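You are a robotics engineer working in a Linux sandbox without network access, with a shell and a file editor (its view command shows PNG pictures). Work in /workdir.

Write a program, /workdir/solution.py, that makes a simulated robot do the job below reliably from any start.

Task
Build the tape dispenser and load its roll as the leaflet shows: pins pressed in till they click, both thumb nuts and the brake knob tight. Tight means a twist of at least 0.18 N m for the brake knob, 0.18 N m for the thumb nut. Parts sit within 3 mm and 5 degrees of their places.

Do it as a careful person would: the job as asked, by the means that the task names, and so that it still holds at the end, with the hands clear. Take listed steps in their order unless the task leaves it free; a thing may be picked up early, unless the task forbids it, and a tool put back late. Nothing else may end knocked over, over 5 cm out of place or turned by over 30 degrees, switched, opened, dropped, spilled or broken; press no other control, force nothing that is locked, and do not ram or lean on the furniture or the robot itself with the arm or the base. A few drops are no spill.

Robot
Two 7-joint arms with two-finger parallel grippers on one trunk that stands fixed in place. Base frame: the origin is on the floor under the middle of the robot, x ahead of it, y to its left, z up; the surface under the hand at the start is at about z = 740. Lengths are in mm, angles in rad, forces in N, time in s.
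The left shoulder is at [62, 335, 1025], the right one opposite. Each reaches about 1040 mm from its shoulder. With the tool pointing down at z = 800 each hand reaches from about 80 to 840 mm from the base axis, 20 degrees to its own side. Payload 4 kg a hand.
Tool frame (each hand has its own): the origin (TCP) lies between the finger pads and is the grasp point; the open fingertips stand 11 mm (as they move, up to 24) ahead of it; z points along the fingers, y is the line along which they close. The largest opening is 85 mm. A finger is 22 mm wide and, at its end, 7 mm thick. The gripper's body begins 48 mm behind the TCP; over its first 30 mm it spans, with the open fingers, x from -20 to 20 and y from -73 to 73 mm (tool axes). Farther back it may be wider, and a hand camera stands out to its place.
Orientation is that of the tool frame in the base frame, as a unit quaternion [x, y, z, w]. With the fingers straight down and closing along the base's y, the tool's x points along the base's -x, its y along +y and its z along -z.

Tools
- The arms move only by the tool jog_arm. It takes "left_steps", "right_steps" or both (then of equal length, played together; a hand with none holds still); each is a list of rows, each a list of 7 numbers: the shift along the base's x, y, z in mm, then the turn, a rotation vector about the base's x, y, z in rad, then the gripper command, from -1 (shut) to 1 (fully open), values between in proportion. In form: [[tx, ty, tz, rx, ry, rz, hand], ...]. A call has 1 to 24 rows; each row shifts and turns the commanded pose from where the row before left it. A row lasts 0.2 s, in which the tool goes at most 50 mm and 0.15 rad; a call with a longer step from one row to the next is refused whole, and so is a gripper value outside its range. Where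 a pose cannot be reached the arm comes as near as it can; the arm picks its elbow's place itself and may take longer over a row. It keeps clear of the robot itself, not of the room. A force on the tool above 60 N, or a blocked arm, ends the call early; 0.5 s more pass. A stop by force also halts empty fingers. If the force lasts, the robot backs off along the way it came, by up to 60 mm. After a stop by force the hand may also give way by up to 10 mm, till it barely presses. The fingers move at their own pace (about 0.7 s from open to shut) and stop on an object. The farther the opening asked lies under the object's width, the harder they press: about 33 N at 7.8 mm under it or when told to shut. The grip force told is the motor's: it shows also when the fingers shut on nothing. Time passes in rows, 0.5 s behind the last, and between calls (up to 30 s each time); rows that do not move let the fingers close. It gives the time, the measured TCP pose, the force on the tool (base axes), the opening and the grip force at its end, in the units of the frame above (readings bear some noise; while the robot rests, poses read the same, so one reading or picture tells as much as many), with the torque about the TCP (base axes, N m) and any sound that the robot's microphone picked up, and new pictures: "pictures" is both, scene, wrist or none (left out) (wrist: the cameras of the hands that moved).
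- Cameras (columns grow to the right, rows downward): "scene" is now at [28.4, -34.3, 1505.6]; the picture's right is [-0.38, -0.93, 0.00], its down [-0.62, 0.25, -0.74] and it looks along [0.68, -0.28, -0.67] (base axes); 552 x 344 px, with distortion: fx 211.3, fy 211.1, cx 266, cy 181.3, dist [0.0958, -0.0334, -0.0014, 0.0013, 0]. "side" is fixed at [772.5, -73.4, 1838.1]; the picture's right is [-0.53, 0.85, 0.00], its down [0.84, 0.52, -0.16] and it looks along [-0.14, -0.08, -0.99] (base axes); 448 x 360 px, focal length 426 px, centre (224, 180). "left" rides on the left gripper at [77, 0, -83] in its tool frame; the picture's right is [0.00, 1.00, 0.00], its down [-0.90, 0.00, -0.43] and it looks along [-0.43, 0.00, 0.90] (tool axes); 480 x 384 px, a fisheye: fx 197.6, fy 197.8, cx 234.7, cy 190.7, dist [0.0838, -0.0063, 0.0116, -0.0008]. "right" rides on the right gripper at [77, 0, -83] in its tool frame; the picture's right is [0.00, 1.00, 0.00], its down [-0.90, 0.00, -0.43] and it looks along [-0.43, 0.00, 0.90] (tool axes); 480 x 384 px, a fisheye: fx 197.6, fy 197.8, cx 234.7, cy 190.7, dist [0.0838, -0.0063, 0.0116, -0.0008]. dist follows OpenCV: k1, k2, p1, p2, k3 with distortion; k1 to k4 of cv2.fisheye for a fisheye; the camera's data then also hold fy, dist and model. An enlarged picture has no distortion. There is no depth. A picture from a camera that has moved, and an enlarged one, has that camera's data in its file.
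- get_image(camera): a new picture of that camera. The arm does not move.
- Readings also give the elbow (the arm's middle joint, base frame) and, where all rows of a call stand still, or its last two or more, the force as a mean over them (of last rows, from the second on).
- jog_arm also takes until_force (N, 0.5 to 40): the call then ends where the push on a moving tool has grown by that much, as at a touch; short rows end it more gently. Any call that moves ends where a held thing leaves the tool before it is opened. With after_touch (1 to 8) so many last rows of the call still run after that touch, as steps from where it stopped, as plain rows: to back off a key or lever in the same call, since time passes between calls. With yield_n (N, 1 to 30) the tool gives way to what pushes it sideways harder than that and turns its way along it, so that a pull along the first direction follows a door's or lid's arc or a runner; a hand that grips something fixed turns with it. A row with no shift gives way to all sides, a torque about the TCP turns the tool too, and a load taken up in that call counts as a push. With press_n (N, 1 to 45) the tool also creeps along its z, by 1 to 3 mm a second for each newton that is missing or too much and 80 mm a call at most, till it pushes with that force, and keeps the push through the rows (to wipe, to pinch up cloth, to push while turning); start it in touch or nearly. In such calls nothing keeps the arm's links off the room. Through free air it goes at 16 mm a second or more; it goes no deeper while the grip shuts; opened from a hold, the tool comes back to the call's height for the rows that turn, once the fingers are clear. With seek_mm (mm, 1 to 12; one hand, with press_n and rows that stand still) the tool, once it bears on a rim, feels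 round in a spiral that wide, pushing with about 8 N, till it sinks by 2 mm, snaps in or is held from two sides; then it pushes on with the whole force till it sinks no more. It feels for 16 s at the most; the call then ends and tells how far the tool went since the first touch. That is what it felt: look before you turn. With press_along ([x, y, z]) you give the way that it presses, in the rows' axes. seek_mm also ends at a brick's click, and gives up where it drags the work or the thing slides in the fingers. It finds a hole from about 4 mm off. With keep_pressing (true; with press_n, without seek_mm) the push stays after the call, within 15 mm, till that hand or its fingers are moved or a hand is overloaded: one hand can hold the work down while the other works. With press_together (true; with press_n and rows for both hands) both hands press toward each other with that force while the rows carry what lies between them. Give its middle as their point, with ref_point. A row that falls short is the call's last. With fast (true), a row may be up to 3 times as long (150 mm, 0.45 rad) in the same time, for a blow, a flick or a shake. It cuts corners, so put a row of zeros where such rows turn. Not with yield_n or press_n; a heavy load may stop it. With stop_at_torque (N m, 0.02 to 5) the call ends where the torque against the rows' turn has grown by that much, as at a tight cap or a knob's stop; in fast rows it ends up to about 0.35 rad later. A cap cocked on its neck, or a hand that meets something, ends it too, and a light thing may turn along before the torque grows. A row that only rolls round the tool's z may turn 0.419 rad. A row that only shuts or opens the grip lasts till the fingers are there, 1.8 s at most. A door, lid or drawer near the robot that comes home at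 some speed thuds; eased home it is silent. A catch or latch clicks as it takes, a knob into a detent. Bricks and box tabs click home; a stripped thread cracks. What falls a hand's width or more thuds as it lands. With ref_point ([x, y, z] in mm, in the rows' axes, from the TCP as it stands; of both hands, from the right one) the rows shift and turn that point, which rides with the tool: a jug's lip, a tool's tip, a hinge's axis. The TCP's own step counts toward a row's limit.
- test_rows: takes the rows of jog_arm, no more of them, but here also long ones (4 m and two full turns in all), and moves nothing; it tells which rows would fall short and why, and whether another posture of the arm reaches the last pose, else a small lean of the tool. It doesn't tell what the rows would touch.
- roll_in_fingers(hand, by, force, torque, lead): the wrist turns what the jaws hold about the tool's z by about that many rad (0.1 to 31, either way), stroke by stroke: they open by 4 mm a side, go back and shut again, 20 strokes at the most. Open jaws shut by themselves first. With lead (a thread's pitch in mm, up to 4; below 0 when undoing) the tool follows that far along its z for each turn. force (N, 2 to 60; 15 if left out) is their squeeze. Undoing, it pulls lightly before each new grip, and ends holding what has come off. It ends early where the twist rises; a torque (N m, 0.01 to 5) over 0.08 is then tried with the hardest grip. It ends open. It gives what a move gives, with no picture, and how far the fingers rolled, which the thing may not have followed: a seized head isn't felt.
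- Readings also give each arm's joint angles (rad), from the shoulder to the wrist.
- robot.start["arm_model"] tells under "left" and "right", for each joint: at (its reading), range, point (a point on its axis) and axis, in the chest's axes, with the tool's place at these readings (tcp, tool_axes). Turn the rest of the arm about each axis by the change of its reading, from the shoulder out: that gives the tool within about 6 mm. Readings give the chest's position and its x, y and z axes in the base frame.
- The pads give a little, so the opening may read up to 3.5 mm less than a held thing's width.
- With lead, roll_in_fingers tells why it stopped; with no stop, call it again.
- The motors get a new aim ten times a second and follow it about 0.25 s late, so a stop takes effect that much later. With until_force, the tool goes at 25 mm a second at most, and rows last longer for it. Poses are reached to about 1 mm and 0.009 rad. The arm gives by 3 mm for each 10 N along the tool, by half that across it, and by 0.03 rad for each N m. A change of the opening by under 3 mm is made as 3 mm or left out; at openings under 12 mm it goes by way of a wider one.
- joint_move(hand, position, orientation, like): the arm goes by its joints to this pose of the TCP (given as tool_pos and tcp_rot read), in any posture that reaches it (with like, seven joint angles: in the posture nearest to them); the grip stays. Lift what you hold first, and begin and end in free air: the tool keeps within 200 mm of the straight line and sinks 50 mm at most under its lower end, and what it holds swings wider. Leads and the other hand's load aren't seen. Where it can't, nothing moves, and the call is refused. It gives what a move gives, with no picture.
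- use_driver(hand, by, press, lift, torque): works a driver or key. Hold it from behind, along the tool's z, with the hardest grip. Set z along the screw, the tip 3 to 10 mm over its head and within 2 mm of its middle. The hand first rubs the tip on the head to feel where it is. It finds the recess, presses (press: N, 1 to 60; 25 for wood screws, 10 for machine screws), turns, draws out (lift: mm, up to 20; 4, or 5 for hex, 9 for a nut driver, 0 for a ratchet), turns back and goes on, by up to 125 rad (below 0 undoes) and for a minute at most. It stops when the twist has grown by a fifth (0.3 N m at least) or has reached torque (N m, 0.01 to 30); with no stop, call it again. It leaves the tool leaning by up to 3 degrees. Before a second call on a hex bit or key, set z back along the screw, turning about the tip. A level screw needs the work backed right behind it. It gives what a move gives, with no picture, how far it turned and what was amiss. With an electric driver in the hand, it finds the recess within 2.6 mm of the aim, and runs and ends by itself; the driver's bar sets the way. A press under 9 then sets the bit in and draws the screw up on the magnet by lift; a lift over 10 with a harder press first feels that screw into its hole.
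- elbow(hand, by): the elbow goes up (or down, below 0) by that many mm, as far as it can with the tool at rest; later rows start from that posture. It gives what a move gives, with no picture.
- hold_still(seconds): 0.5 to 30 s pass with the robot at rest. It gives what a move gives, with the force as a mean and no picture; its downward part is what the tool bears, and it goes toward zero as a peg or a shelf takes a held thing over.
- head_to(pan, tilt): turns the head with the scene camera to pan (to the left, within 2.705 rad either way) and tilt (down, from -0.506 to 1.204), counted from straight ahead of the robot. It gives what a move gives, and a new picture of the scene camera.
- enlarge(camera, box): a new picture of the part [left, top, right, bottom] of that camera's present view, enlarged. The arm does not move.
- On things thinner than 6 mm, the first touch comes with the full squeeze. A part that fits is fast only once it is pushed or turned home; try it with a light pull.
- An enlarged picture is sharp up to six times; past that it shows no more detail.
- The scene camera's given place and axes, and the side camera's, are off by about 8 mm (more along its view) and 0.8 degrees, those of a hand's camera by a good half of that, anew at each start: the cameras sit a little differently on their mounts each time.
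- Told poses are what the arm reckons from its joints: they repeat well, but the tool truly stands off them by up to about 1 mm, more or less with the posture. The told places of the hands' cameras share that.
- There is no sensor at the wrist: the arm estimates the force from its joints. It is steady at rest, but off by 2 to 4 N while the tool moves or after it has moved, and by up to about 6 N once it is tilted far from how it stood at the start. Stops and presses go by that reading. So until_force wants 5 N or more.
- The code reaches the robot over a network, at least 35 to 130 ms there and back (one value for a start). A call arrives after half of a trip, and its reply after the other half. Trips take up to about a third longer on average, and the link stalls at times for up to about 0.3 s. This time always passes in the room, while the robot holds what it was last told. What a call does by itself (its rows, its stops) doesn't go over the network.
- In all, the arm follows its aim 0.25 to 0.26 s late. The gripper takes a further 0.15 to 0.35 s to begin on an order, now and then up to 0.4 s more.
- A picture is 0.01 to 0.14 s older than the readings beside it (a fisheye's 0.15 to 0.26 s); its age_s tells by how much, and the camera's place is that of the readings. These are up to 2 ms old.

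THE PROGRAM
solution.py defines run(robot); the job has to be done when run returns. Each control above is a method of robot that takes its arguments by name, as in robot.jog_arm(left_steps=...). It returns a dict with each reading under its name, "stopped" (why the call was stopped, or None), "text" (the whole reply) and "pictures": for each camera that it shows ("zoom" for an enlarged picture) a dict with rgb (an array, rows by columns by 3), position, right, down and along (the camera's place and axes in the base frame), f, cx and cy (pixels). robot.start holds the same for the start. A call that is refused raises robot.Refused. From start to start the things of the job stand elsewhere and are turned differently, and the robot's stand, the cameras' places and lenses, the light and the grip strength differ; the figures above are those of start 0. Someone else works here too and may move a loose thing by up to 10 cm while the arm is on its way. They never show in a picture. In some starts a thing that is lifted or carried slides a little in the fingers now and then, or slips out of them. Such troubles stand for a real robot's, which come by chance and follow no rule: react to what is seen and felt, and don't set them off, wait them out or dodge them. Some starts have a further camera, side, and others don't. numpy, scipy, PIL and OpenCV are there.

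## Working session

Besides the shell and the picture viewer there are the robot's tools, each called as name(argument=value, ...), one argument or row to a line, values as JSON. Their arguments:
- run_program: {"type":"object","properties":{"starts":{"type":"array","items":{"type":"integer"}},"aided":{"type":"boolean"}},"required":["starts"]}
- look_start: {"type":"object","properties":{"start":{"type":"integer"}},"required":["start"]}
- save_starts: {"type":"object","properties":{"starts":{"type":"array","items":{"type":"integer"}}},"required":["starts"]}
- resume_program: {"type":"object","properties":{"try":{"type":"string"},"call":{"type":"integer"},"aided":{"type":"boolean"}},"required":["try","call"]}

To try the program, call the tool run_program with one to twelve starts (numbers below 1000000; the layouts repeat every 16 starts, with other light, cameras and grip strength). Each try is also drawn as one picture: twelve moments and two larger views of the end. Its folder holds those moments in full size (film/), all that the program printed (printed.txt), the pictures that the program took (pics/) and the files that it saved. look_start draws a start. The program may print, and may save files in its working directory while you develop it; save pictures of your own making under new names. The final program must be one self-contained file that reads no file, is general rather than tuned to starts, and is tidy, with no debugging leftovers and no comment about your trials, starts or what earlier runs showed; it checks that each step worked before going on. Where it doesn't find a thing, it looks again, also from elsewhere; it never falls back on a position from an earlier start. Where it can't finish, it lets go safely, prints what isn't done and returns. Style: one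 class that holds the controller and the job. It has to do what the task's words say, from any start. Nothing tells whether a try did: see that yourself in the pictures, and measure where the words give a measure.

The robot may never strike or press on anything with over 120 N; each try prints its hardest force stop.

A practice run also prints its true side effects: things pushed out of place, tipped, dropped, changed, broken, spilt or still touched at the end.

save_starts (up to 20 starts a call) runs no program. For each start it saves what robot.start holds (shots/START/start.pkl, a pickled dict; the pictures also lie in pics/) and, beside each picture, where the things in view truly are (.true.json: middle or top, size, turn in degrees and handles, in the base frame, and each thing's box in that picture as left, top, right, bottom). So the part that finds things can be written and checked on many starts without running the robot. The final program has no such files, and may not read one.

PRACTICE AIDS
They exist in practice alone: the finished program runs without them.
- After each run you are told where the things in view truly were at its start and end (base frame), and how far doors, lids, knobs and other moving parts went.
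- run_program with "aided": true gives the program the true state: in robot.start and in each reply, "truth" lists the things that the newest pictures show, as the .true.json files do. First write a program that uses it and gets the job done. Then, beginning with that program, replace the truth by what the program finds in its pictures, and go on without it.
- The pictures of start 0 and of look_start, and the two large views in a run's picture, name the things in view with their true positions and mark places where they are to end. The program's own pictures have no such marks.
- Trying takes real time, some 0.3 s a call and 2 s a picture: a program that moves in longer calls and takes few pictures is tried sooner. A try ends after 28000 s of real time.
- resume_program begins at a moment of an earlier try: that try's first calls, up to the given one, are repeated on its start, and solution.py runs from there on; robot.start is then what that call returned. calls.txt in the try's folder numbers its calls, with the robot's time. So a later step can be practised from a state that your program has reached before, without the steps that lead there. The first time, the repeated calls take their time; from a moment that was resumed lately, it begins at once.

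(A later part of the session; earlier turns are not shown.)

View /workdir/pics/a.png

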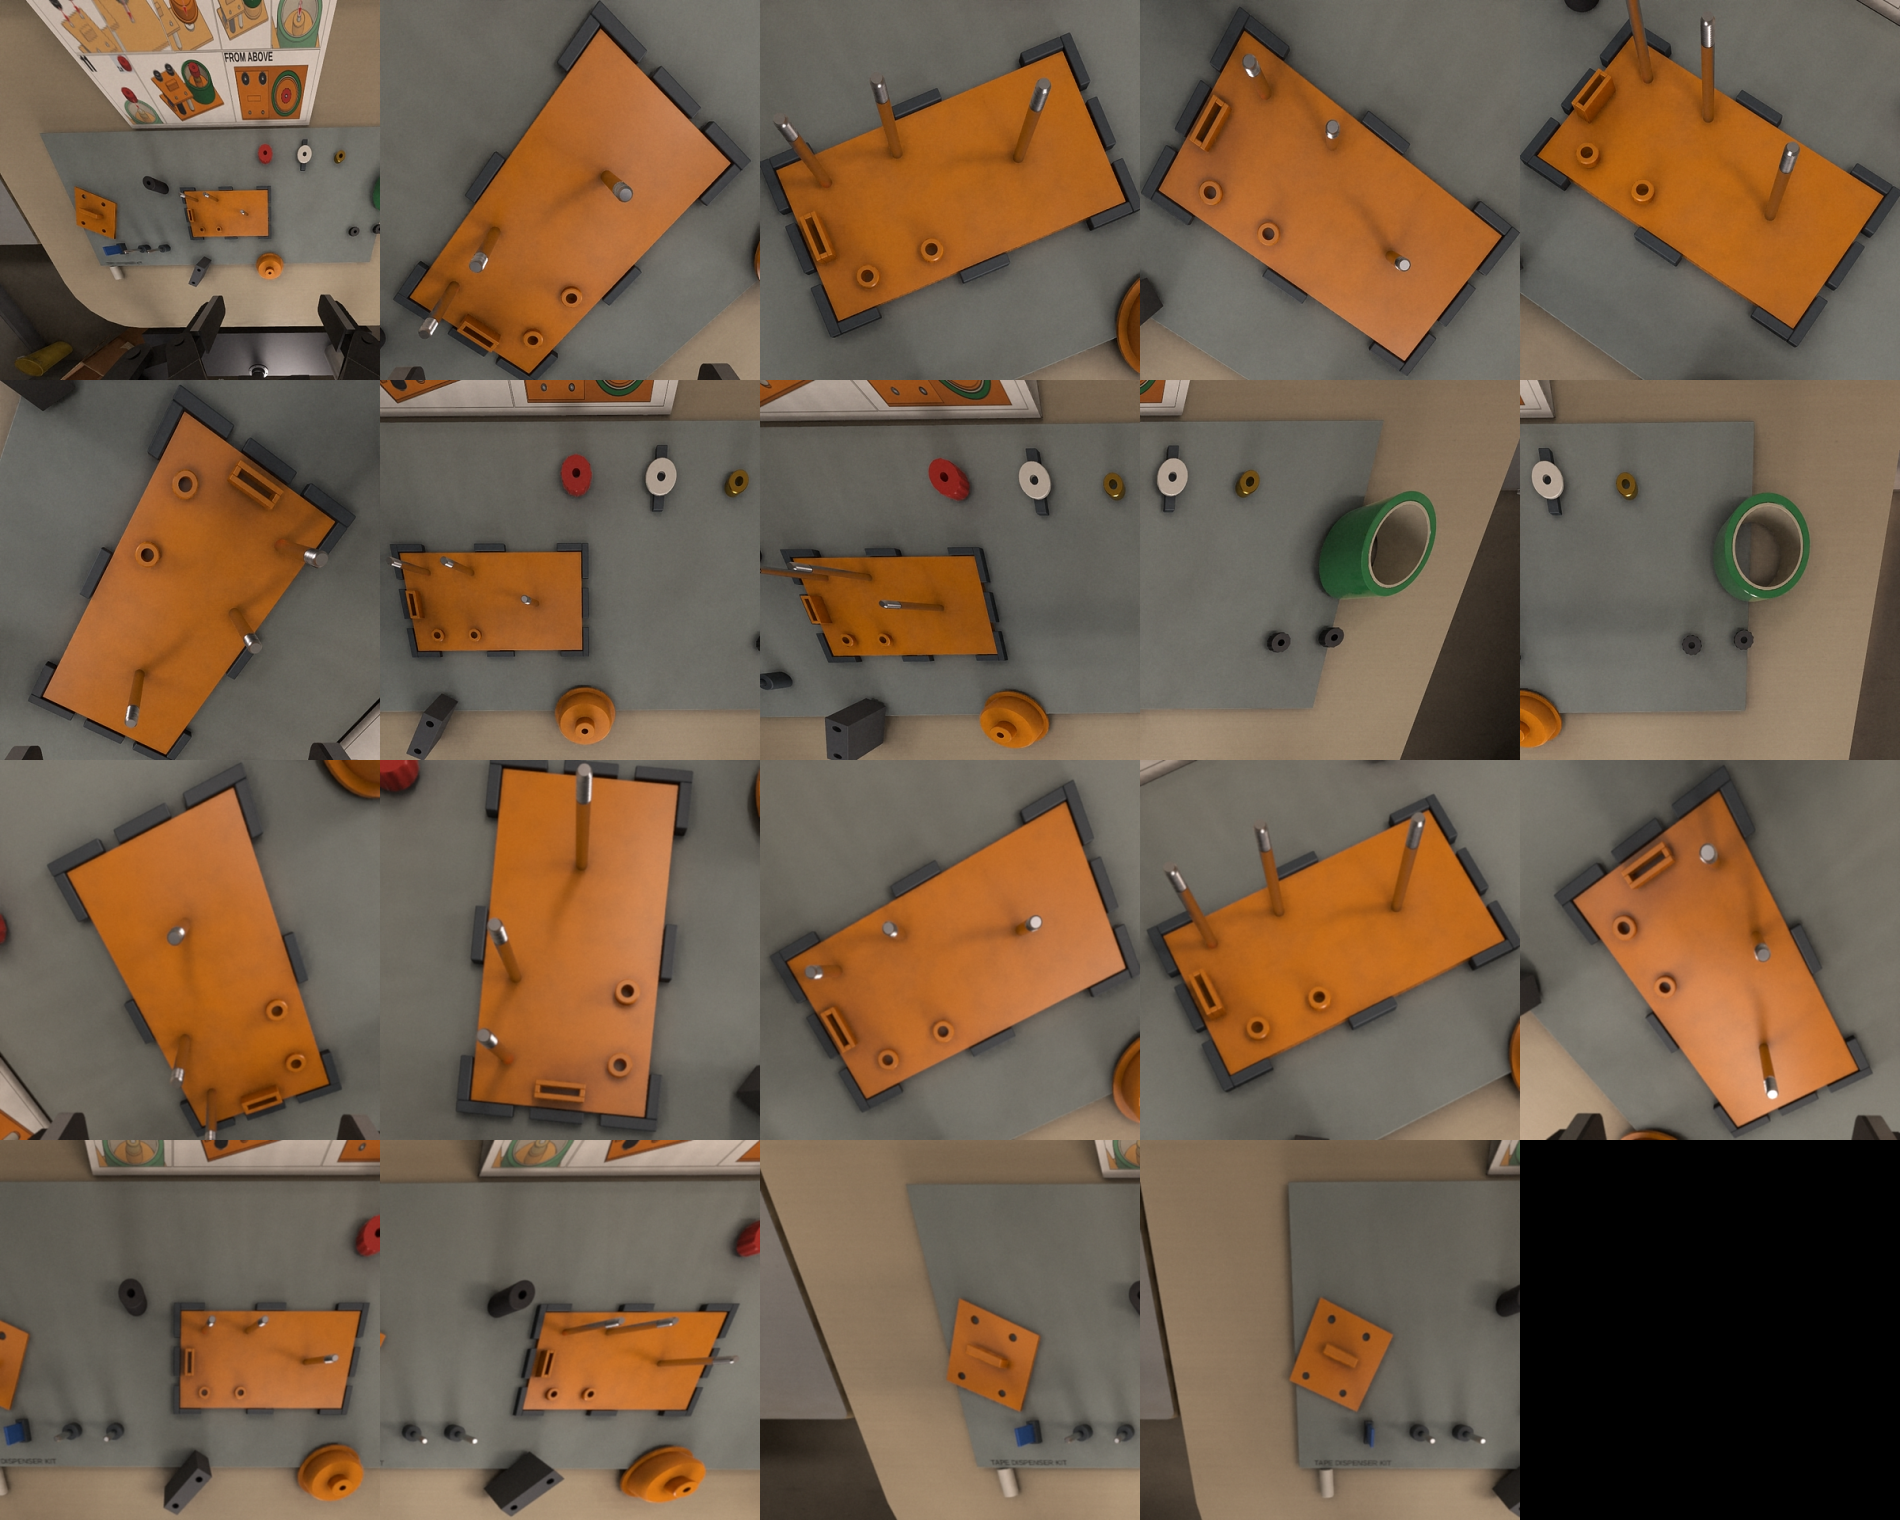

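run_program(
  starts=[1,2,3,4,7,8,9,10,11,12,13,14],
  aided=true,
)

```text
start 1: the program ran to its end; ended at 72 s after 52 calls; force stops 0; side effects: none; picture: runs/008_start1/film.png
truly, at the start (base frame, mm): brake washer middle [730.0, -245.0, 762.0], turned -90.0 degrees; roll hub middle [437.0, -50.0, 771.0], turned -168.0 degrees; new tape roll middle [524.0, -364.0, 776.0], turned 103.0 degrees; brake collar middle [658.0, -302.0, 758.0], turned 71.0 degrees; pressure roller middle [687.0, 65.0, 774.0], turned -90.0 degrees; guide roller middle [728.0, 216.0, 774.0], turned -42.0 degrees; tape wiper middle [510.0, 285.0, 777.0], turned -90.0 degrees; hand grip middle [404.0, 91.0, 752.0], turned -80.0 degrees; cheek plate middle [513.0, 385.0, 762.0], turned 88.0 degrees; brake knob middle [669.0, -198.0, 761.0], turned 174.0 degrees; axle pin middle [510.0, 155.0, 785.0], turned -90.0 degrees; thumb nut middle [568.0, -469.0, 759.0], turned -12.0 degrees; axle pin middle [510.0, 215.0, 785.0], turned -90.0 degrees; thumb nut middle [485.0, -257.0, 759.0], turned 89.0 degrees; side plate middle [600.0, -45.0, 790.0], turned -90.0 degrees; tape dispenser kit board middle [620.0, -45.0, 756.0], turned -90.0 degrees
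truly, at the end (base frame, mm): brake washer middle [730.0, -245.0, 762.0], turned -90.0 degrees; roll hub middle [437.0, -50.0, 771.0], turned -168.0 degrees; new tape roll middle [524.0, -364.0, 776.0], turned 103.0 degrees; brake collar middle [658.0, -302.0, 758.0], turned 71.0 degrees; pressure roller middle [687.0, 65.0, 774.0], turned -90.0 degrees; guide roller middle [728.0, 216.0, 774.0], turned -42.0 degrees; tape wiper middle [510.0, 285.0, 777.0], turned -90.0 degrees; hand grip middle [404.0, 91.0, 752.0], turned -80.0 degrees; cheek plate middle [513.0, 385.0, 762.0], turned 88.0 degrees; brake knob middle [669.0, -198.0, 761.0], turned 174.0 degrees; axle pin middle [510.0, 155.0, 785.0], turned -90.0 degrees; thumb nut middle [568.0, -469.0, 759.0], turned -12.0 degrees; axle pin middle [510.0, 215.0, 785.0], turned -90.0 degrees; thumb nut middle [485.0, -257.0, 759.0], turned 89.0 degrees

start 2: the program ran to its end; ended at 78 s after 52 calls; force stops 0; side effects: none; picture: runs/008_start2/film.png
truly, at the start (base frame, mm): brake washer middle [730.0, -145.0, 762.0], turned -90.0 degrees; roll hub middle [504.0, -137.0, 774.0], turned -109.0 degrees; new tape roll middle [558.0, -318.0, 776.0], turned -134.0 degrees; brake collar middle [735.0, -358.0, 758.0], turned 84.0 degrees; pressure roller middle [689.0, 86.0, 774.0], turned -107.0 degrees; guide roller middle [514.0, 157.0, 774.0], turned 62.0 degrees; tape wiper middle [510.0, 385.0, 777.0], turned -90.0 degrees; hand grip middle [759.0, 401.0, 778.0], turned -19.0 degrees; cheek plate middle [602.0, 407.0, 762.0], turned 75.0 degrees; brake knob middle [732.0, -18.0, 761.0], turned 75.0 degrees; axle pin middle [510.0, 255.0, 785.0], turned -90.0 degrees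; thumb nut middle [662.0, -272.0, 759.0], turned -34.0 degrees; axle pin middle [510.0, 315.0, 785.0], turned -90.0 degrees; thumb nut middle [770.0, -269.0, 759.0], turned -56.0 degrees; side plate middle [600.0, 55.0, 790.0], turned -90.0 degrees; tape dispenser kit board middle [620.0, 55.0, 756.0], turned -90.0 degrees
truly, at the end (base frame, mm): brake washer middle [730.0, -145.0, 762.0], turned -90.0 degrees; roll hub middle [504.0, -137.0, 774.0], turned -109.0 degrees; new tape roll middle [558.0, -318.0, 776.0], turned -134.0 degrees; brake collar middle [735.0, -358.0, 758.0], turned 84.0 degrees; pressure roller middle [689.0, 86.0, 774.0], turned -107.0 degrees; guide roller middle [514.0, 157.0, 774.0], turned 62.0 degrees; tape wiper middle [510.0, 385.0, 777.0], turned -90.0 degrees; hand grip middle [759.0, 401.0, 778.0], turned -19.0 degrees; cheek plate middle [602.0, 407.0, 762.0], turned 75.0 degrees; brake knob middle [732.0, -18.0, 761.0], turned 75.0 degrees; axle pin middle [510.0, 255.0, 785.0], turned -90.0 degrees; thumb nut middle [662.0, -272.0, 759.0], turned -34.0 degrees; axle pin middle [510.0, 315.0, 785.0], turned -90.0 degrees; thumb nut middle [770.0, -269.0, 759.0], turned -56.0 degrees

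start 3: the program ran to its end; ended at 75 s after 52 calls; force stops 0; side effects: none; picture: runs/008_start3/film.png
truly, at the start (base frame, mm): brake washer middle [730.0, -295.0, 762.0], turned -90.0 degrees; roll hub middle [762.0, -522.0, 774.0], turned -93.0 degrees; new tape roll middle [481.0, -472.0, 776.0], turned -45.0 degrees; brake collar middle [506.0, -370.0, 758.0], turned 153.0 degrees; pressure roller middle [625.0, 90.0, 774.0], turned -105.0 degrees; guide roller middle [663.0, 133.0, 774.0], turned 61.0 degrees; tape wiper middle [510.0, 235.0, 777.0], turned -90.0 degrees; hand grip middle [732.0, 255.0, 778.0], turned -134.0 degrees; cheek plate middle [459.0, -47.0, 762.0], turned 55.0 degrees; brake knob middle [670.0, -264.0, 761.0], turned -112.0 degrees; axle pin middle [510.0, 105.0, 785.0], turned -90.0 degrees; thumb nut middle [687.0, -425.0, 759.0], turned 83.0 degrees; axle pin middle [510.0, 165.0, 785.0], turned -90.0 degrees; thumb nut middle [666.0, -477.0, 759.0], turned 156.0 degrees; side plate middle [600.0, -95.0, 790.0], turned -90.0 degrees; tape dispenser kit board middle [620.0, -95.0, 756.0], turned -90.0 degrees
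truly, at the end (base frame, mm): brake washer middle [730.0, -295.0, 762.0], turned -90.0 degrees; roll hub middle [762.0, -522.0, 774.0], turned -93.0 degrees; new tape roll middle [481.0, -472.0, 776.0], turned -45.0 degrees; brake collar middle [506.0, -370.0, 758.0], turned 153.0 degrees; pressure roller middle [625.0, 90.0, 774.0], turned -105.0 degrees; guide roller middle [663.0, 133.0, 774.0], turned 61.0 degrees; tape wiper middle [510.0, 235.0, 777.0], turned -90.0 degrees; hand grip middle [732.0, 255.0, 778.0], turned -134.0 degrees; cheek plate middle [459.0, -47.0, 762.0], turned 55.0 degrees; brake knob middle [670.0, -264.0, 761.0], turned -112.0 degrees; axle pin middle [510.0, 105.0, 785.0], turned -90.0 degrees; thumb nut middle [687.0, -425.0, 759.0], turned 83.0 degrees; axle pin middle [510.0, 165.0, 785.0], turned -90.0 degrees; thumb nut middle [666.0, -477.0, 759.0], turned 156.0 degrees

start 4: the program ran to its end; ended at 73 s after 52 calls; force stops 0; side effects: none; picture: runs/008_start4/film.png
truly, at the start (base frame, mm): brake washer middle [780.0, -295.0, 762.0], turned -90.0 degrees; roll hub middle [536.0, -335.0, 774.0], turned -177.0 degrees; new tape roll middle [494.0, -159.0, 774.0], turned -59.0 degrees; brake collar middle [637.0, -417.0, 758.0], turned -175.0 degrees; pressure roller middle [652.0, 120.0, 774.0], turned -151.0 degrees; guide roller middle [537.0, 135.0, 774.0], turned 13.0 degrees; tape wiper middle [560.0, 235.0, 777.0], turned -90.0 degrees; hand grip middle [539.0, 305.0, 778.0], turned 129.0 degrees; cheek plate middle [755.0, 135.0, 762.0], turned -90.0 degrees; brake knob middle [756.0, -11.0, 761.0], turned 98.0 degrees; axle pin middle [560.0, 105.0, 785.0], turned -90.0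 degrees; thumb nut middle [810.0, -515.0, 759.0], turned -178.0 degrees; axle pin middle [560.0, 165.0, 785.0], turned -90.0 degrees; thumb nut middle [679.0, -407.0, 759.0], turned -107.0 degrees; side plate middle [650.0, -95.0, 790.0], turned -90.0 degrees; tape dispenser kit board middle [670.0, -95.0, 756.0], turned -90.0 degrees
truly, at the end (base frame, mm): brake washer middle [780.0, -295.0, 762.0], turned -90.0 degrees; roll hub middle [536.0, -335.0, 774.0], turned -177.0 degrees; new tape roll middle [494.0, -159.0, 774.0], turned -59.0 degrees; brake collar middle [637.0, -417.0, 758.0], turned -175.0 degrees; pressure roller middle [652.0, 120.0, 774.0], turned -151.0 degrees; guide roller middle [537.0, 135.0, 774.0], turned 13.0 degrees; tape wiper middle [560.0, 235.0, 777.0], turned -90.0 degrees; hand grip middle [539.0, 305.0, 778.0], turned 129.0 degrees; cheek plate middle [755.0, 135.0, 762.0], turned -90.0 degrees; brake knob middle [756.0, -11.0, 761.0], turned 98.0 degrees; axle pin middle [560.0, 105.0, 785.0], turned -90.0 degrees; thumb nut middle [810.0, -515.0, 759.0], turned -178.0 degrees; axle pin middle [560.0, 165.0, 785.0], turned -90.0 degrees; thumb nut middle [679.0, -407.0, 759.0], turned -107.0 degrees

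start 7: the program ran to its end; ended at 73 s after 52 calls; force stops 0; side effects: none; picture: runs/008_start7/film.png
truly, at the start (base frame, mm): brake washer middle [730.0, -245.0, 762.0], turned -90.0 degrees; roll hub middle [571.0, -243.0, 774.0], turned 109.0 degrees; new tape roll middle [501.0, -383.0, 776.0], turned 81.0 degrees; brake collar middle [466.0, -173.0, 758.0], turned -46.0 degrees; pressure roller middle [717.0, -50.0, 774.0], turned -131.0 degrees; guide roller middle [495.0, 183.0, 774.0], turned 101.0 degrees; tape wiper middle [510.0, 285.0, 777.0], turned -90.0 degrees; hand grip middle [445.0, 68.0, 776.0], turned 158.0 degrees; cheek plate middle [648.0, 307.0, 762.0], turned 119.0 degrees; brake knob middle [662.0, -265.0, 761.0], turned 103.0 degrees; axle pin middle [510.0, 155.0, 785.0], turned -90.0 degrees; thumb nut middle [439.0, -269.0, 752.0], turned -73.0 degrees; axle pin middle [510.0, 215.0, 785.0], turned -90.0 degrees; thumb nut middle [682.0, -431.0, 759.0], turned 138.0 degrees; side plate middle [600.0, -45.0, 790.0], turned -90.0 degrees; tape dispenser kit board middle [620.0, -45.0, 756.0], turned -90.0 degrees
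truly, at the end (base frame, mm): brake washer middle [730.0, -245.0, 762.0], turned -90.0 degrees; roll hub middle [571.0, -243.0, 774.0], turned 109.0 degrees; new tape roll middle [501.0, -383.0, 776.0], turned 81.0 degrees; brake collar middle [466.0, -173.0, 758.0], turned -46.0 degrees; pressure roller middle [717.0, -50.0, 774.0], turned -131.0 degrees; guide roller middle [495.0, 183.0, 774.0], turned 101.0 degrees; tape wiper middle [510.0, 285.0, 777.0], turned -90.0 degrees; hand grip middle [445.0, 68.0, 776.0], turned 158.0 degrees; cheek plate middle [648.0, 307.0, 762.0], turned 119.0 degrees; brake knob middle [662.0, -265.0, 761.0], turned 103.0 degrees; axle pin middle [510.0, 155.0, 785.0], turned -90.0 degrees; thumb nut middle [439.0, -269.0, 752.0], turned -73.0 degrees; axle pin middle [510.0, 215.0, 785.0], turned -90.0 degrees; thumb nut middle [682.0, -431.0, 759.0], turned 138.0 degrees

start 8: the program ran to its end; ended at 73 s after 52 calls; force stops 0; side effects: none; picture: runs/008_start8/film.png
truly, at the start (base frame, mm): brake washer middle [730.0, -345.0, 762.0], turned -90.0 degrees; roll hub middle [457.0, -210.0, 774.0], turned -85.0 degrees; new tape roll middle [436.0, -361.0, 773.0], turned 8.0 degrees; brake collar middle [554.0, -374.0, 758.0], turned -54.0 degrees; pressure roller middle [602.0, 76.0, 774.0], turned -84.0 degrees; guide roller middle [506.0, 273.0, 774.0], turned -128.0 degrees; tape wiper middle [510.0, 185.0, 777.0], turned -90.0 degrees; hand grip middle [708.0, 243.0, 778.0], turned -124.0 degrees; cheek plate middle [705.0, 85.0, 762.0], turned -90.0 degrees; brake knob middle [750.0, -251.0, 761.0], turned 151.0 degrees; axle pin middle [510.0, 55.0, 785.0], turned -90.0 degrees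; thumb nut middle [711.0, -574.0, 759.0], turned 46.0 degrees; axle pin middle [510.0, 115.0, 785.0], turned -90.0 degrees; thumb nut middle [622.0, -451.0, 759.0], turned 13.0 degrees; side plate middle [600.0, -145.0, 790.0], turned -90.0 degrees; tape dispenser kit board middle [620.0, -145.0, 756.0], turned -90.0 degrees
truly, at the end (base frame, mm): brake washer middle [730.0, -345.0, 762.0], turned -90.0 degrees; roll hub middle [457.0, -210.0, 774.0], turned -85.0 degrees; new tape roll middle [436.0, -361.0, 773.0], turned 8.0 degrees; brake collar middle [554.0, -374.0, 758.0], turned -54.0 degrees; pressure roller middle [602.0, 76.0, 774.0], turned -84.0 degrees; guide roller middle [506.0, 273.0, 774.0], turned -128.0 degrees; tape wiper middle [510.0, 185.0, 777.0], turned -90.0 degrees; hand grip middle [708.0, 243.0, 778.0], turned -124.0 degrees; cheek plate middle [705.0, 85.0, 762.0], turned -90.0 degrees; brake knob middle [750.0, -251.0, 761.0], turned 151.0 degrees; axle pin middle [510.0, 55.0, 785.0], turned -90.0 degrees; thumb nut middle [711.0, -574.0, 759.0], turned 46.0 degrees; axle pin middle [510.0, 115.0, 785.0], turned -90.0 degrees; thumb nut middle [622.0, -451.0, 759.0], turned 13.0 degrees

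start 9: the program ran to its end; ended at 72 s after 52 calls; force stops 0; side effects: none; picture: runs/008_start9/film.png
truly, at the start (base frame, mm): brake washer middle [730.0, -245.0, 762.0], turned -90.0 degrees; roll hub middle [513.0, -236.0, 774.0], turned 10.0 degrees; new tape roll middle [477.0, -398.0, 776.0], turned -7.0 degrees; brake collar middle [569.0, -328.0, 758.0], turned -164.0 degrees; pressure roller middle [748.0, -47.0, 774.0], turned 4.0 degrees; guide roller middle [766.0, 225.0, 774.0], turned -159.0 degrees; tape wiper middle [510.0, 285.0, 777.0], turned -90.0 degrees; hand grip middle [593.0, 409.0, 773.0], turned 142.0 degrees; cheek plate middle [675.0, 211.0, 762.0], turned 89.0 degrees; brake knob middle [605.0, -196.0, 761.0], turned 28.0 degrees; axle pin middle [510.0, 155.0, 785.0], turned -90.0 degrees; thumb nut middle [769.0, -487.0, 751.0], turned -155.0 degrees; axle pin middle [510.0, 215.0, 785.0], turned -90.0 degrees; thumb nut middle [683.0, -459.0, 759.0], turned -134.0 degrees; side plate middle [600.0, -45.0, 790.0], turned -90.0 degrees; tape dispenser kit board middle [620.0, -45.0, 756.0], turned -90.0 degrees
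truly, at the end (base frame, mm): brake washer middle [730.0, -245.0, 762.0], turned -90.0 degrees; roll hub middle [513.0, -236.0, 774.0], turned 10.0 degrees; new tape roll middle [477.0, -398.0, 776.0], turned -7.0 degrees; brake collar middle [569.0, -328.0, 758.0], turned -164.0 degrees; pressure roller middle [748.0, -47.0, 774.0], turned 4.0 degrees; guide roller middle [766.0, 225.0, 774.0], turned -159.0 degrees; tape wiper middle [510.0, 285.0, 777.0], turned -90.0 degrees; hand grip middle [593.0, 409.0, 773.0], turned 142.0 degrees; cheek plate middle [675.0, 211.0, 762.0], turned 89.0 degrees; brake knob middle [605.0, -196.0, 761.0], turned 28.0 degrees; axle pin middle [510.0, 155.0, 785.0], turned -90.0 degrees; thumb nut middle [769.0, -487.0, 751.0], turned -155.0 degrees; axle pin middle [510.0, 215.0, 785.0], turned -90.0 degrees; thumb nut middle [683.0, -459.0, 759.0], turned -134.0 degrees

start 10: the program ran to its end; ended at 79 s after 52 calls; force stops 0; side effects: none; picture: runs/008_start10/film.png
truly, at the start (base frame, mm): brake washer middle [780.0, -245.0, 762.0], turned -90.0 degrees; roll hub middle [509.0, -228.0, 774.0], turned 23.0 degrees; new tape roll middle [669.0, -304.0, 776.0], turned -59.0 degrees; brake collar middle [590.0, -462.0, 758.0], turned -72.0 degrees; pressure roller middle [656.0, 96.0, 774.0], turned -25.0 degrees; guide roller middle [819.0, 279.0, 774.0], turned -79.0 degrees; tape wiper middle [560.0, 285.0, 777.0], turned -90.0 degrees; hand grip middle [492.0, 201.0, 775.0], turned 38.0 degrees; cheek plate middle [733.0, 260.0, 762.0], turned -168.0 degrees; brake knob middle [804.0, -143.0, 761.0], turned 80.0 degrees; axle pin middle [560.0, 155.0, 785.0], turned -90.0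 degrees; thumb nut middle [751.0, -464.0, 759.0], turned 1.0 degrees; axle pin middle [560.0, 215.0, 785.0], turned -90.0 degrees; thumb nut middle [770.0, -362.0, 759.0], turned 167.0 degrees; side plate middle [650.0, -45.0, 790.0], turned -90.0 degrees; tape dispenser kit board middle [670.0, -45.0, 756.0], turned -90.0 degrees
truly, at the end (base frame, mm): brake washer middle [780.0, -245.0, 762.0], turned -90.0 degrees; roll hub middle [509.0, -228.0, 774.0], turned 23.0 degrees; new tape roll middle [669.0, -304.0, 776.0], turned -59.0 degrees; brake collar middle [590.0, -462.0, 758.0], turned -72.0 degrees; pressure roller middle [656.0, 96.0, 774.0], turned -25.0 degrees; guide roller middle [819.0, 279.0, 774.0], turned -79.0 degrees; tape wiper middle [560.0, 285.0, 777.0], turned -90.0 degrees; hand grip middle [492.0, 201.0, 775.0], turned 38.0 degrees; cheek plate middle [733.0, 260.0, 762.0], turned -168.0 degrees; brake knob middle [804.0, -143.0, 761.0], turned 80.0 degrees; axle pin middle [560.0, 155.0, 785.0], turned -90.0 degrees; thumb nut middle [751.0, -464.0, 759.0], turned 1.0 degrees; axle pin middle [560.0, 215.0, 785.0], turned -90.0 degrees; thumb nut middle [770.0, -362.0, 759.0], turned 167.0 degrees

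start 11: the program ran to its end; ended at 78 s after 52 calls; force stops 0; side effects: none; picture: runs/008_start11/film.png
truly, at the start (base frame, mm): brake washer middle [780.0, -245.0, 762.0], turned -90.0 degrees; roll hub middle [515.0, -140.0, 774.0], turned 27.0 degrees; new tape roll middle [826.0, -356.0, 776.0], turned -24.0 degrees; brake collar middle [669.0, -385.0, 758.0], turned 66.0 degrees; pressure roller middle [786.0, -63.0, 774.0], turned -178.0 degrees; guide roller middle [815.0, 292.0, 774.0], turned 107.0 degrees; tape wiper middle [560.0, 285.0, 777.0], turned -90.0 degrees; hand grip middle [610.0, 405.0, 774.0], turned -118.0 degrees; cheek plate middle [766.0, 400.0, 760.0], turned -154.0 degrees; brake knob middle [765.0, -172.0, 761.0], turned 97.0 degrees; axle pin middle [560.0, 155.0, 785.0], turned -90.0 degrees; thumb nut middle [466.0, -332.0, 747.0], turned 153.0 degrees; axle pin middle [560.0, 215.0, 785.0], turned -90.0 degrees; thumb nut middle [737.0, -474.0, 759.0], turned 85.0 degrees; side plate middle [650.0, -45.0, 790.0], turned -90.0 degrees; tape dispenser kit board middle [670.0, -45.0, 756.0], turned -90.0 degrees
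truly, at the end (base frame, mm): brake washer middle [780.0, -245.0, 762.0], turned -90.0 degrees; roll hub middle [515.0, -140.0, 774.0], turned 27.0 degrees; new tape roll middle [826.0, -356.0, 776.0], turned -24.0 degrees; brake collar middle [669.0, -385.0, 758.0], turned 66.0 degrees; pressure roller middle [786.0, -63.0, 774.0], turned -178.0 degrees; guide roller middle [815.0, 292.0, 774.0], turned 107.0 degrees; tape wiper middle [560.0, 285.0, 777.0], turned -90.0 degrees; hand grip middle [610.0, 405.0, 774.0], turned -118.0 degrees; cheek plate middle [766.0, 400.0, 760.0], turned -154.0 degrees; brake knob middle [765.0, -172.0, 761.0], turned 97.0 degrees; axle pin middle [560.0, 155.0, 785.0], turned -90.0 degrees; thumb nut middle [466.0, -332.0, 747.0], turned 153.0 degrees; axle pin middle [560.0, 215.0, 785.0], turned -90.0 degrees; thumb nut middle [737.0, -474.0, 759.0], turned 85.0 degrees

start 12: the program ran to its end; ended at 74 s after 52 calls; force stops 0; side effects: none; picture: runs/008_start12/film.png
truly, at the start (base frame, mm): brake washer middle [730.0, -195.0, 762.0], turned -90.0 degrees; roll hub middle [484.0, -183.0, 774.0], turned -177.0 degrees; new tape roll middle [599.0, -333.0, 776.0], turned -53.0 degrees; brake collar middle [553.0, -438.0, 751.0], turned -2.0 degrees; pressure roller middle [722.0, 9.0, 774.0], turned -42.0 degrees; guide roller middle [485.0, 163.0, 774.0], turned 146.0 degrees; tape wiper middle [510.0, 335.0, 777.0], turned -90.0 degrees; hand grip middle [622.0, 460.0, 773.0], turned 129.0 degrees; cheek plate middle [664.0, 308.0, 762.0], turned 68.0 degrees; brake knob middle [708.0, -78.0, 761.0], turned 153.0 degrees; axle pin middle [510.0, 205.0, 785.0], turned -90.0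 degrees; thumb nut middle [469.0, -376.0, 759.0], turned 174.0 degrees; axle pin middle [510.0, 265.0, 785.0], turned -90.0 degrees; thumb nut middle [447.0, -263.0, 752.0], turned -29.0 degrees; side plate middle [600.0, 5.0, 790.0], turned -90.0 degrees; tape dispenser kit board middle [620.0, 5.0, 756.0], turned -90.0 degrees
truly, at the end (base frame, mm): brake washer middle [730.0, -195.0, 762.0], turned -90.0 degrees; roll hub middle [484.0, -183.0, 774.0], turned -177.0 degrees; new tape roll middle [599.0, -333.0, 776.0], turned -53.0 degrees; brake collar middle [553.0, -438.0, 751.0], turned -2.0 degrees; pressure roller middle [722.0, 9.0, 774.0], turned -42.0 degrees; guide roller middle [485.0, 163.0, 774.0], turned 146.0 degrees; tape wiper middle [510.0, 335.0, 777.0], turned -90.0 degrees; hand grip middle [622.0, 460.0, 773.0], turned 129.0 degrees; cheek plate middle [664.0, 308.0, 762.0], turned 68.0 degrees; brake knob middle [708.0, -78.0, 761.0], turned 153.0 degrees; axle pin middle [510.0, 205.0, 785.0], turned -90.0 degrees; thumb nut middle [469.0, -376.0, 759.0], turned 174.0 degrees; axle pin middle [510.0, 265.0, 785.0], turned -90.0 degrees; thumb nut middle [447.0, -263.0, 752.0], turned -29.0 degrees

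start 13: the program ran to its end; ended at 73 s after 52 calls; force stops 0; side effects: none; picture: runs/008_start13/film.png
truly, at the start (base frame, mm): brake washer middle [730.0, -245.0, 762.0], turned -90.0 degrees; roll hub middle [439.0, -153.0, 771.0], turned 123.0 degrees; new tape roll middle [544.0, -446.0, 776.0], turned 28.0 degrees; brake collar middle [713.0, -446.0, 758.0], turned -12.0 degrees; pressure roller middle [722.0, 52.0, 774.0], turned -155.0 degrees; guide roller middle [550.0, 125.0, 774.0], turned 107.0 degrees; tape wiper middle [510.0, 285.0, 777.0], turned -90.0 degrees; hand grip middle [618.0, 431.0, 752.0], turned -173.0 degrees; cheek plate middle [692.0, 182.0, 762.0], turned 28.0 degrees; brake knob middle [662.0, -205.0, 761.0], turned -80.0 degrees; axle pin middle [510.0, 155.0, 785.0], turned -90.0 degrees; thumb nut middle [678.0, -401.0, 759.0], turned -147.0 degrees; axle pin middle [510.0, 215.0, 785.0], turned -90.0 degrees; thumb nut middle [725.0, -311.0, 759.0], turned -29.0 degrees; side plate middle [600.0, -45.0, 790.0], turned -90.0 degrees; tape dispenser kit board middle [620.0, -45.0, 756.0], turned -90.0 degrees
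truly, at the end (base frame, mm): brake washer middle [730.0, -245.0, 762.0], turned -90.0 degrees; roll hub middle [439.0, -153.0, 771.0], turned 123.0 degrees; new tape roll middle [544.0, -446.0, 776.0], turned 28.0 degrees; brake collar middle [713.0, -446.0, 758.0], turned -12.0 degrees; pressure roller middle [722.0, 52.0, 774.0], turned -155.0 degrees; guide roller middle [550.0, 125.0, 774.0], turned 107.0 degrees; tape wiper middle [510.0, 285.0, 777.0], turned -90.0 degrees; hand grip middle [618.0, 431.0, 752.0], turned -173.0 degrees; cheek plate middle [692.0, 182.0, 762.0], turned 28.0 degrees; brake knob middle [662.0, -205.0, 761.0], turned -80.0 degrees; axle pin middle [510.0, 155.0, 785.0], turned -90.0 degrees; thumb nut middle [678.0, -401.0, 759.0], turned -147.0 degrees; axle pin middle [510.0, 215.0, 785.0], turned -90.0 degrees; thumb nut middle [725.0, -311.0, 759.0], turned -29.0 degrees

start 14: the program ran to its end; ended at 74 s after 52 calls; force stops 0; side effects: none; picture: runs/008_start14/film.png
truly, at the start (base frame, mm): brake washer middle [730.0, -295.0, 762.0], turned -90.0 degrees; roll hub middle [464.0, -124.0, 774.0], turned -106.0 degrees; new tape roll middle [626.0, -544.0, 773.0], turned -25.0 degrees; brake collar middle [756.0, -493.0, 758.0], turned 116.0 degrees; pressure roller middle [666.0, 49.0, 774.0], turned 28.0 degrees; guide roller middle [482.0, 309.0, 774.0], turned 147.0 degrees; tape wiper middle [510.0, 235.0, 777.0], turned -90.0 degrees; hand grip middle [650.0, 309.0, 778.0], turned 44.0 degrees; cheek plate middle [711.0, 177.0, 762.0], turned 169.0 degrees; brake knob middle [697.0, -23.0, 761.0], turned 33.0 degrees; axle pin middle [510.0, 105.0, 785.0], turned -90.0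 degrees; thumb nut middle [566.0, -445.0, 759.0], turned -174.0 degrees; axle pin middle [510.0, 165.0, 785.0], turned -90.0 degrees; thumb nut middle [628.0, -355.0, 759.0], turned 59.0 degrees; side plate middle [600.0, -95.0, 790.0], turned -90.0 degrees; tape dispenser kit board middle [620.0, -95.0, 756.0], turned -90.0 degrees
truly, at the end (base frame, mm): brake washer middle [730.0, -295.0, 762.0], turned -90.0 degrees; roll hub middle [464.0, -124.0, 774.0], turned -106.0 degrees; new tape roll middle [626.0, -544.0, 773.0], turned -25.0 degrees; brake collar middle [756.0, -493.0, 758.0], turned 116.0 degrees; pressure roller middle [666.0, 49.0, 774.0], turned 28.0 degrees; guide roller middle [482.0, 309.0, 774.0], turned 147.0 degrees; tape wiper middle [510.0, 235.0, 777.0], turned -90.0 degrees; hand grip middle [650.0, 309.0, 778.0], turned 44.0 degrees; cheek plate middle [711.0, 177.0, 762.0], turned 169.0 degrees; brake knob middle [697.0, -23.0, 761.0], turned 33.0 degrees; axle pin middle [510.0, 105.0, 785.0], turned -90.0 degrees; thumb nut middle [566.0, -445.0, 759.0], turned -174.0 degrees; axle pin middle [510.0, 165.0, 785.0], turned -90.0 degrees; thumb nut middle [628.0, -355.0, 759.0], turned 59.0 degrees
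```

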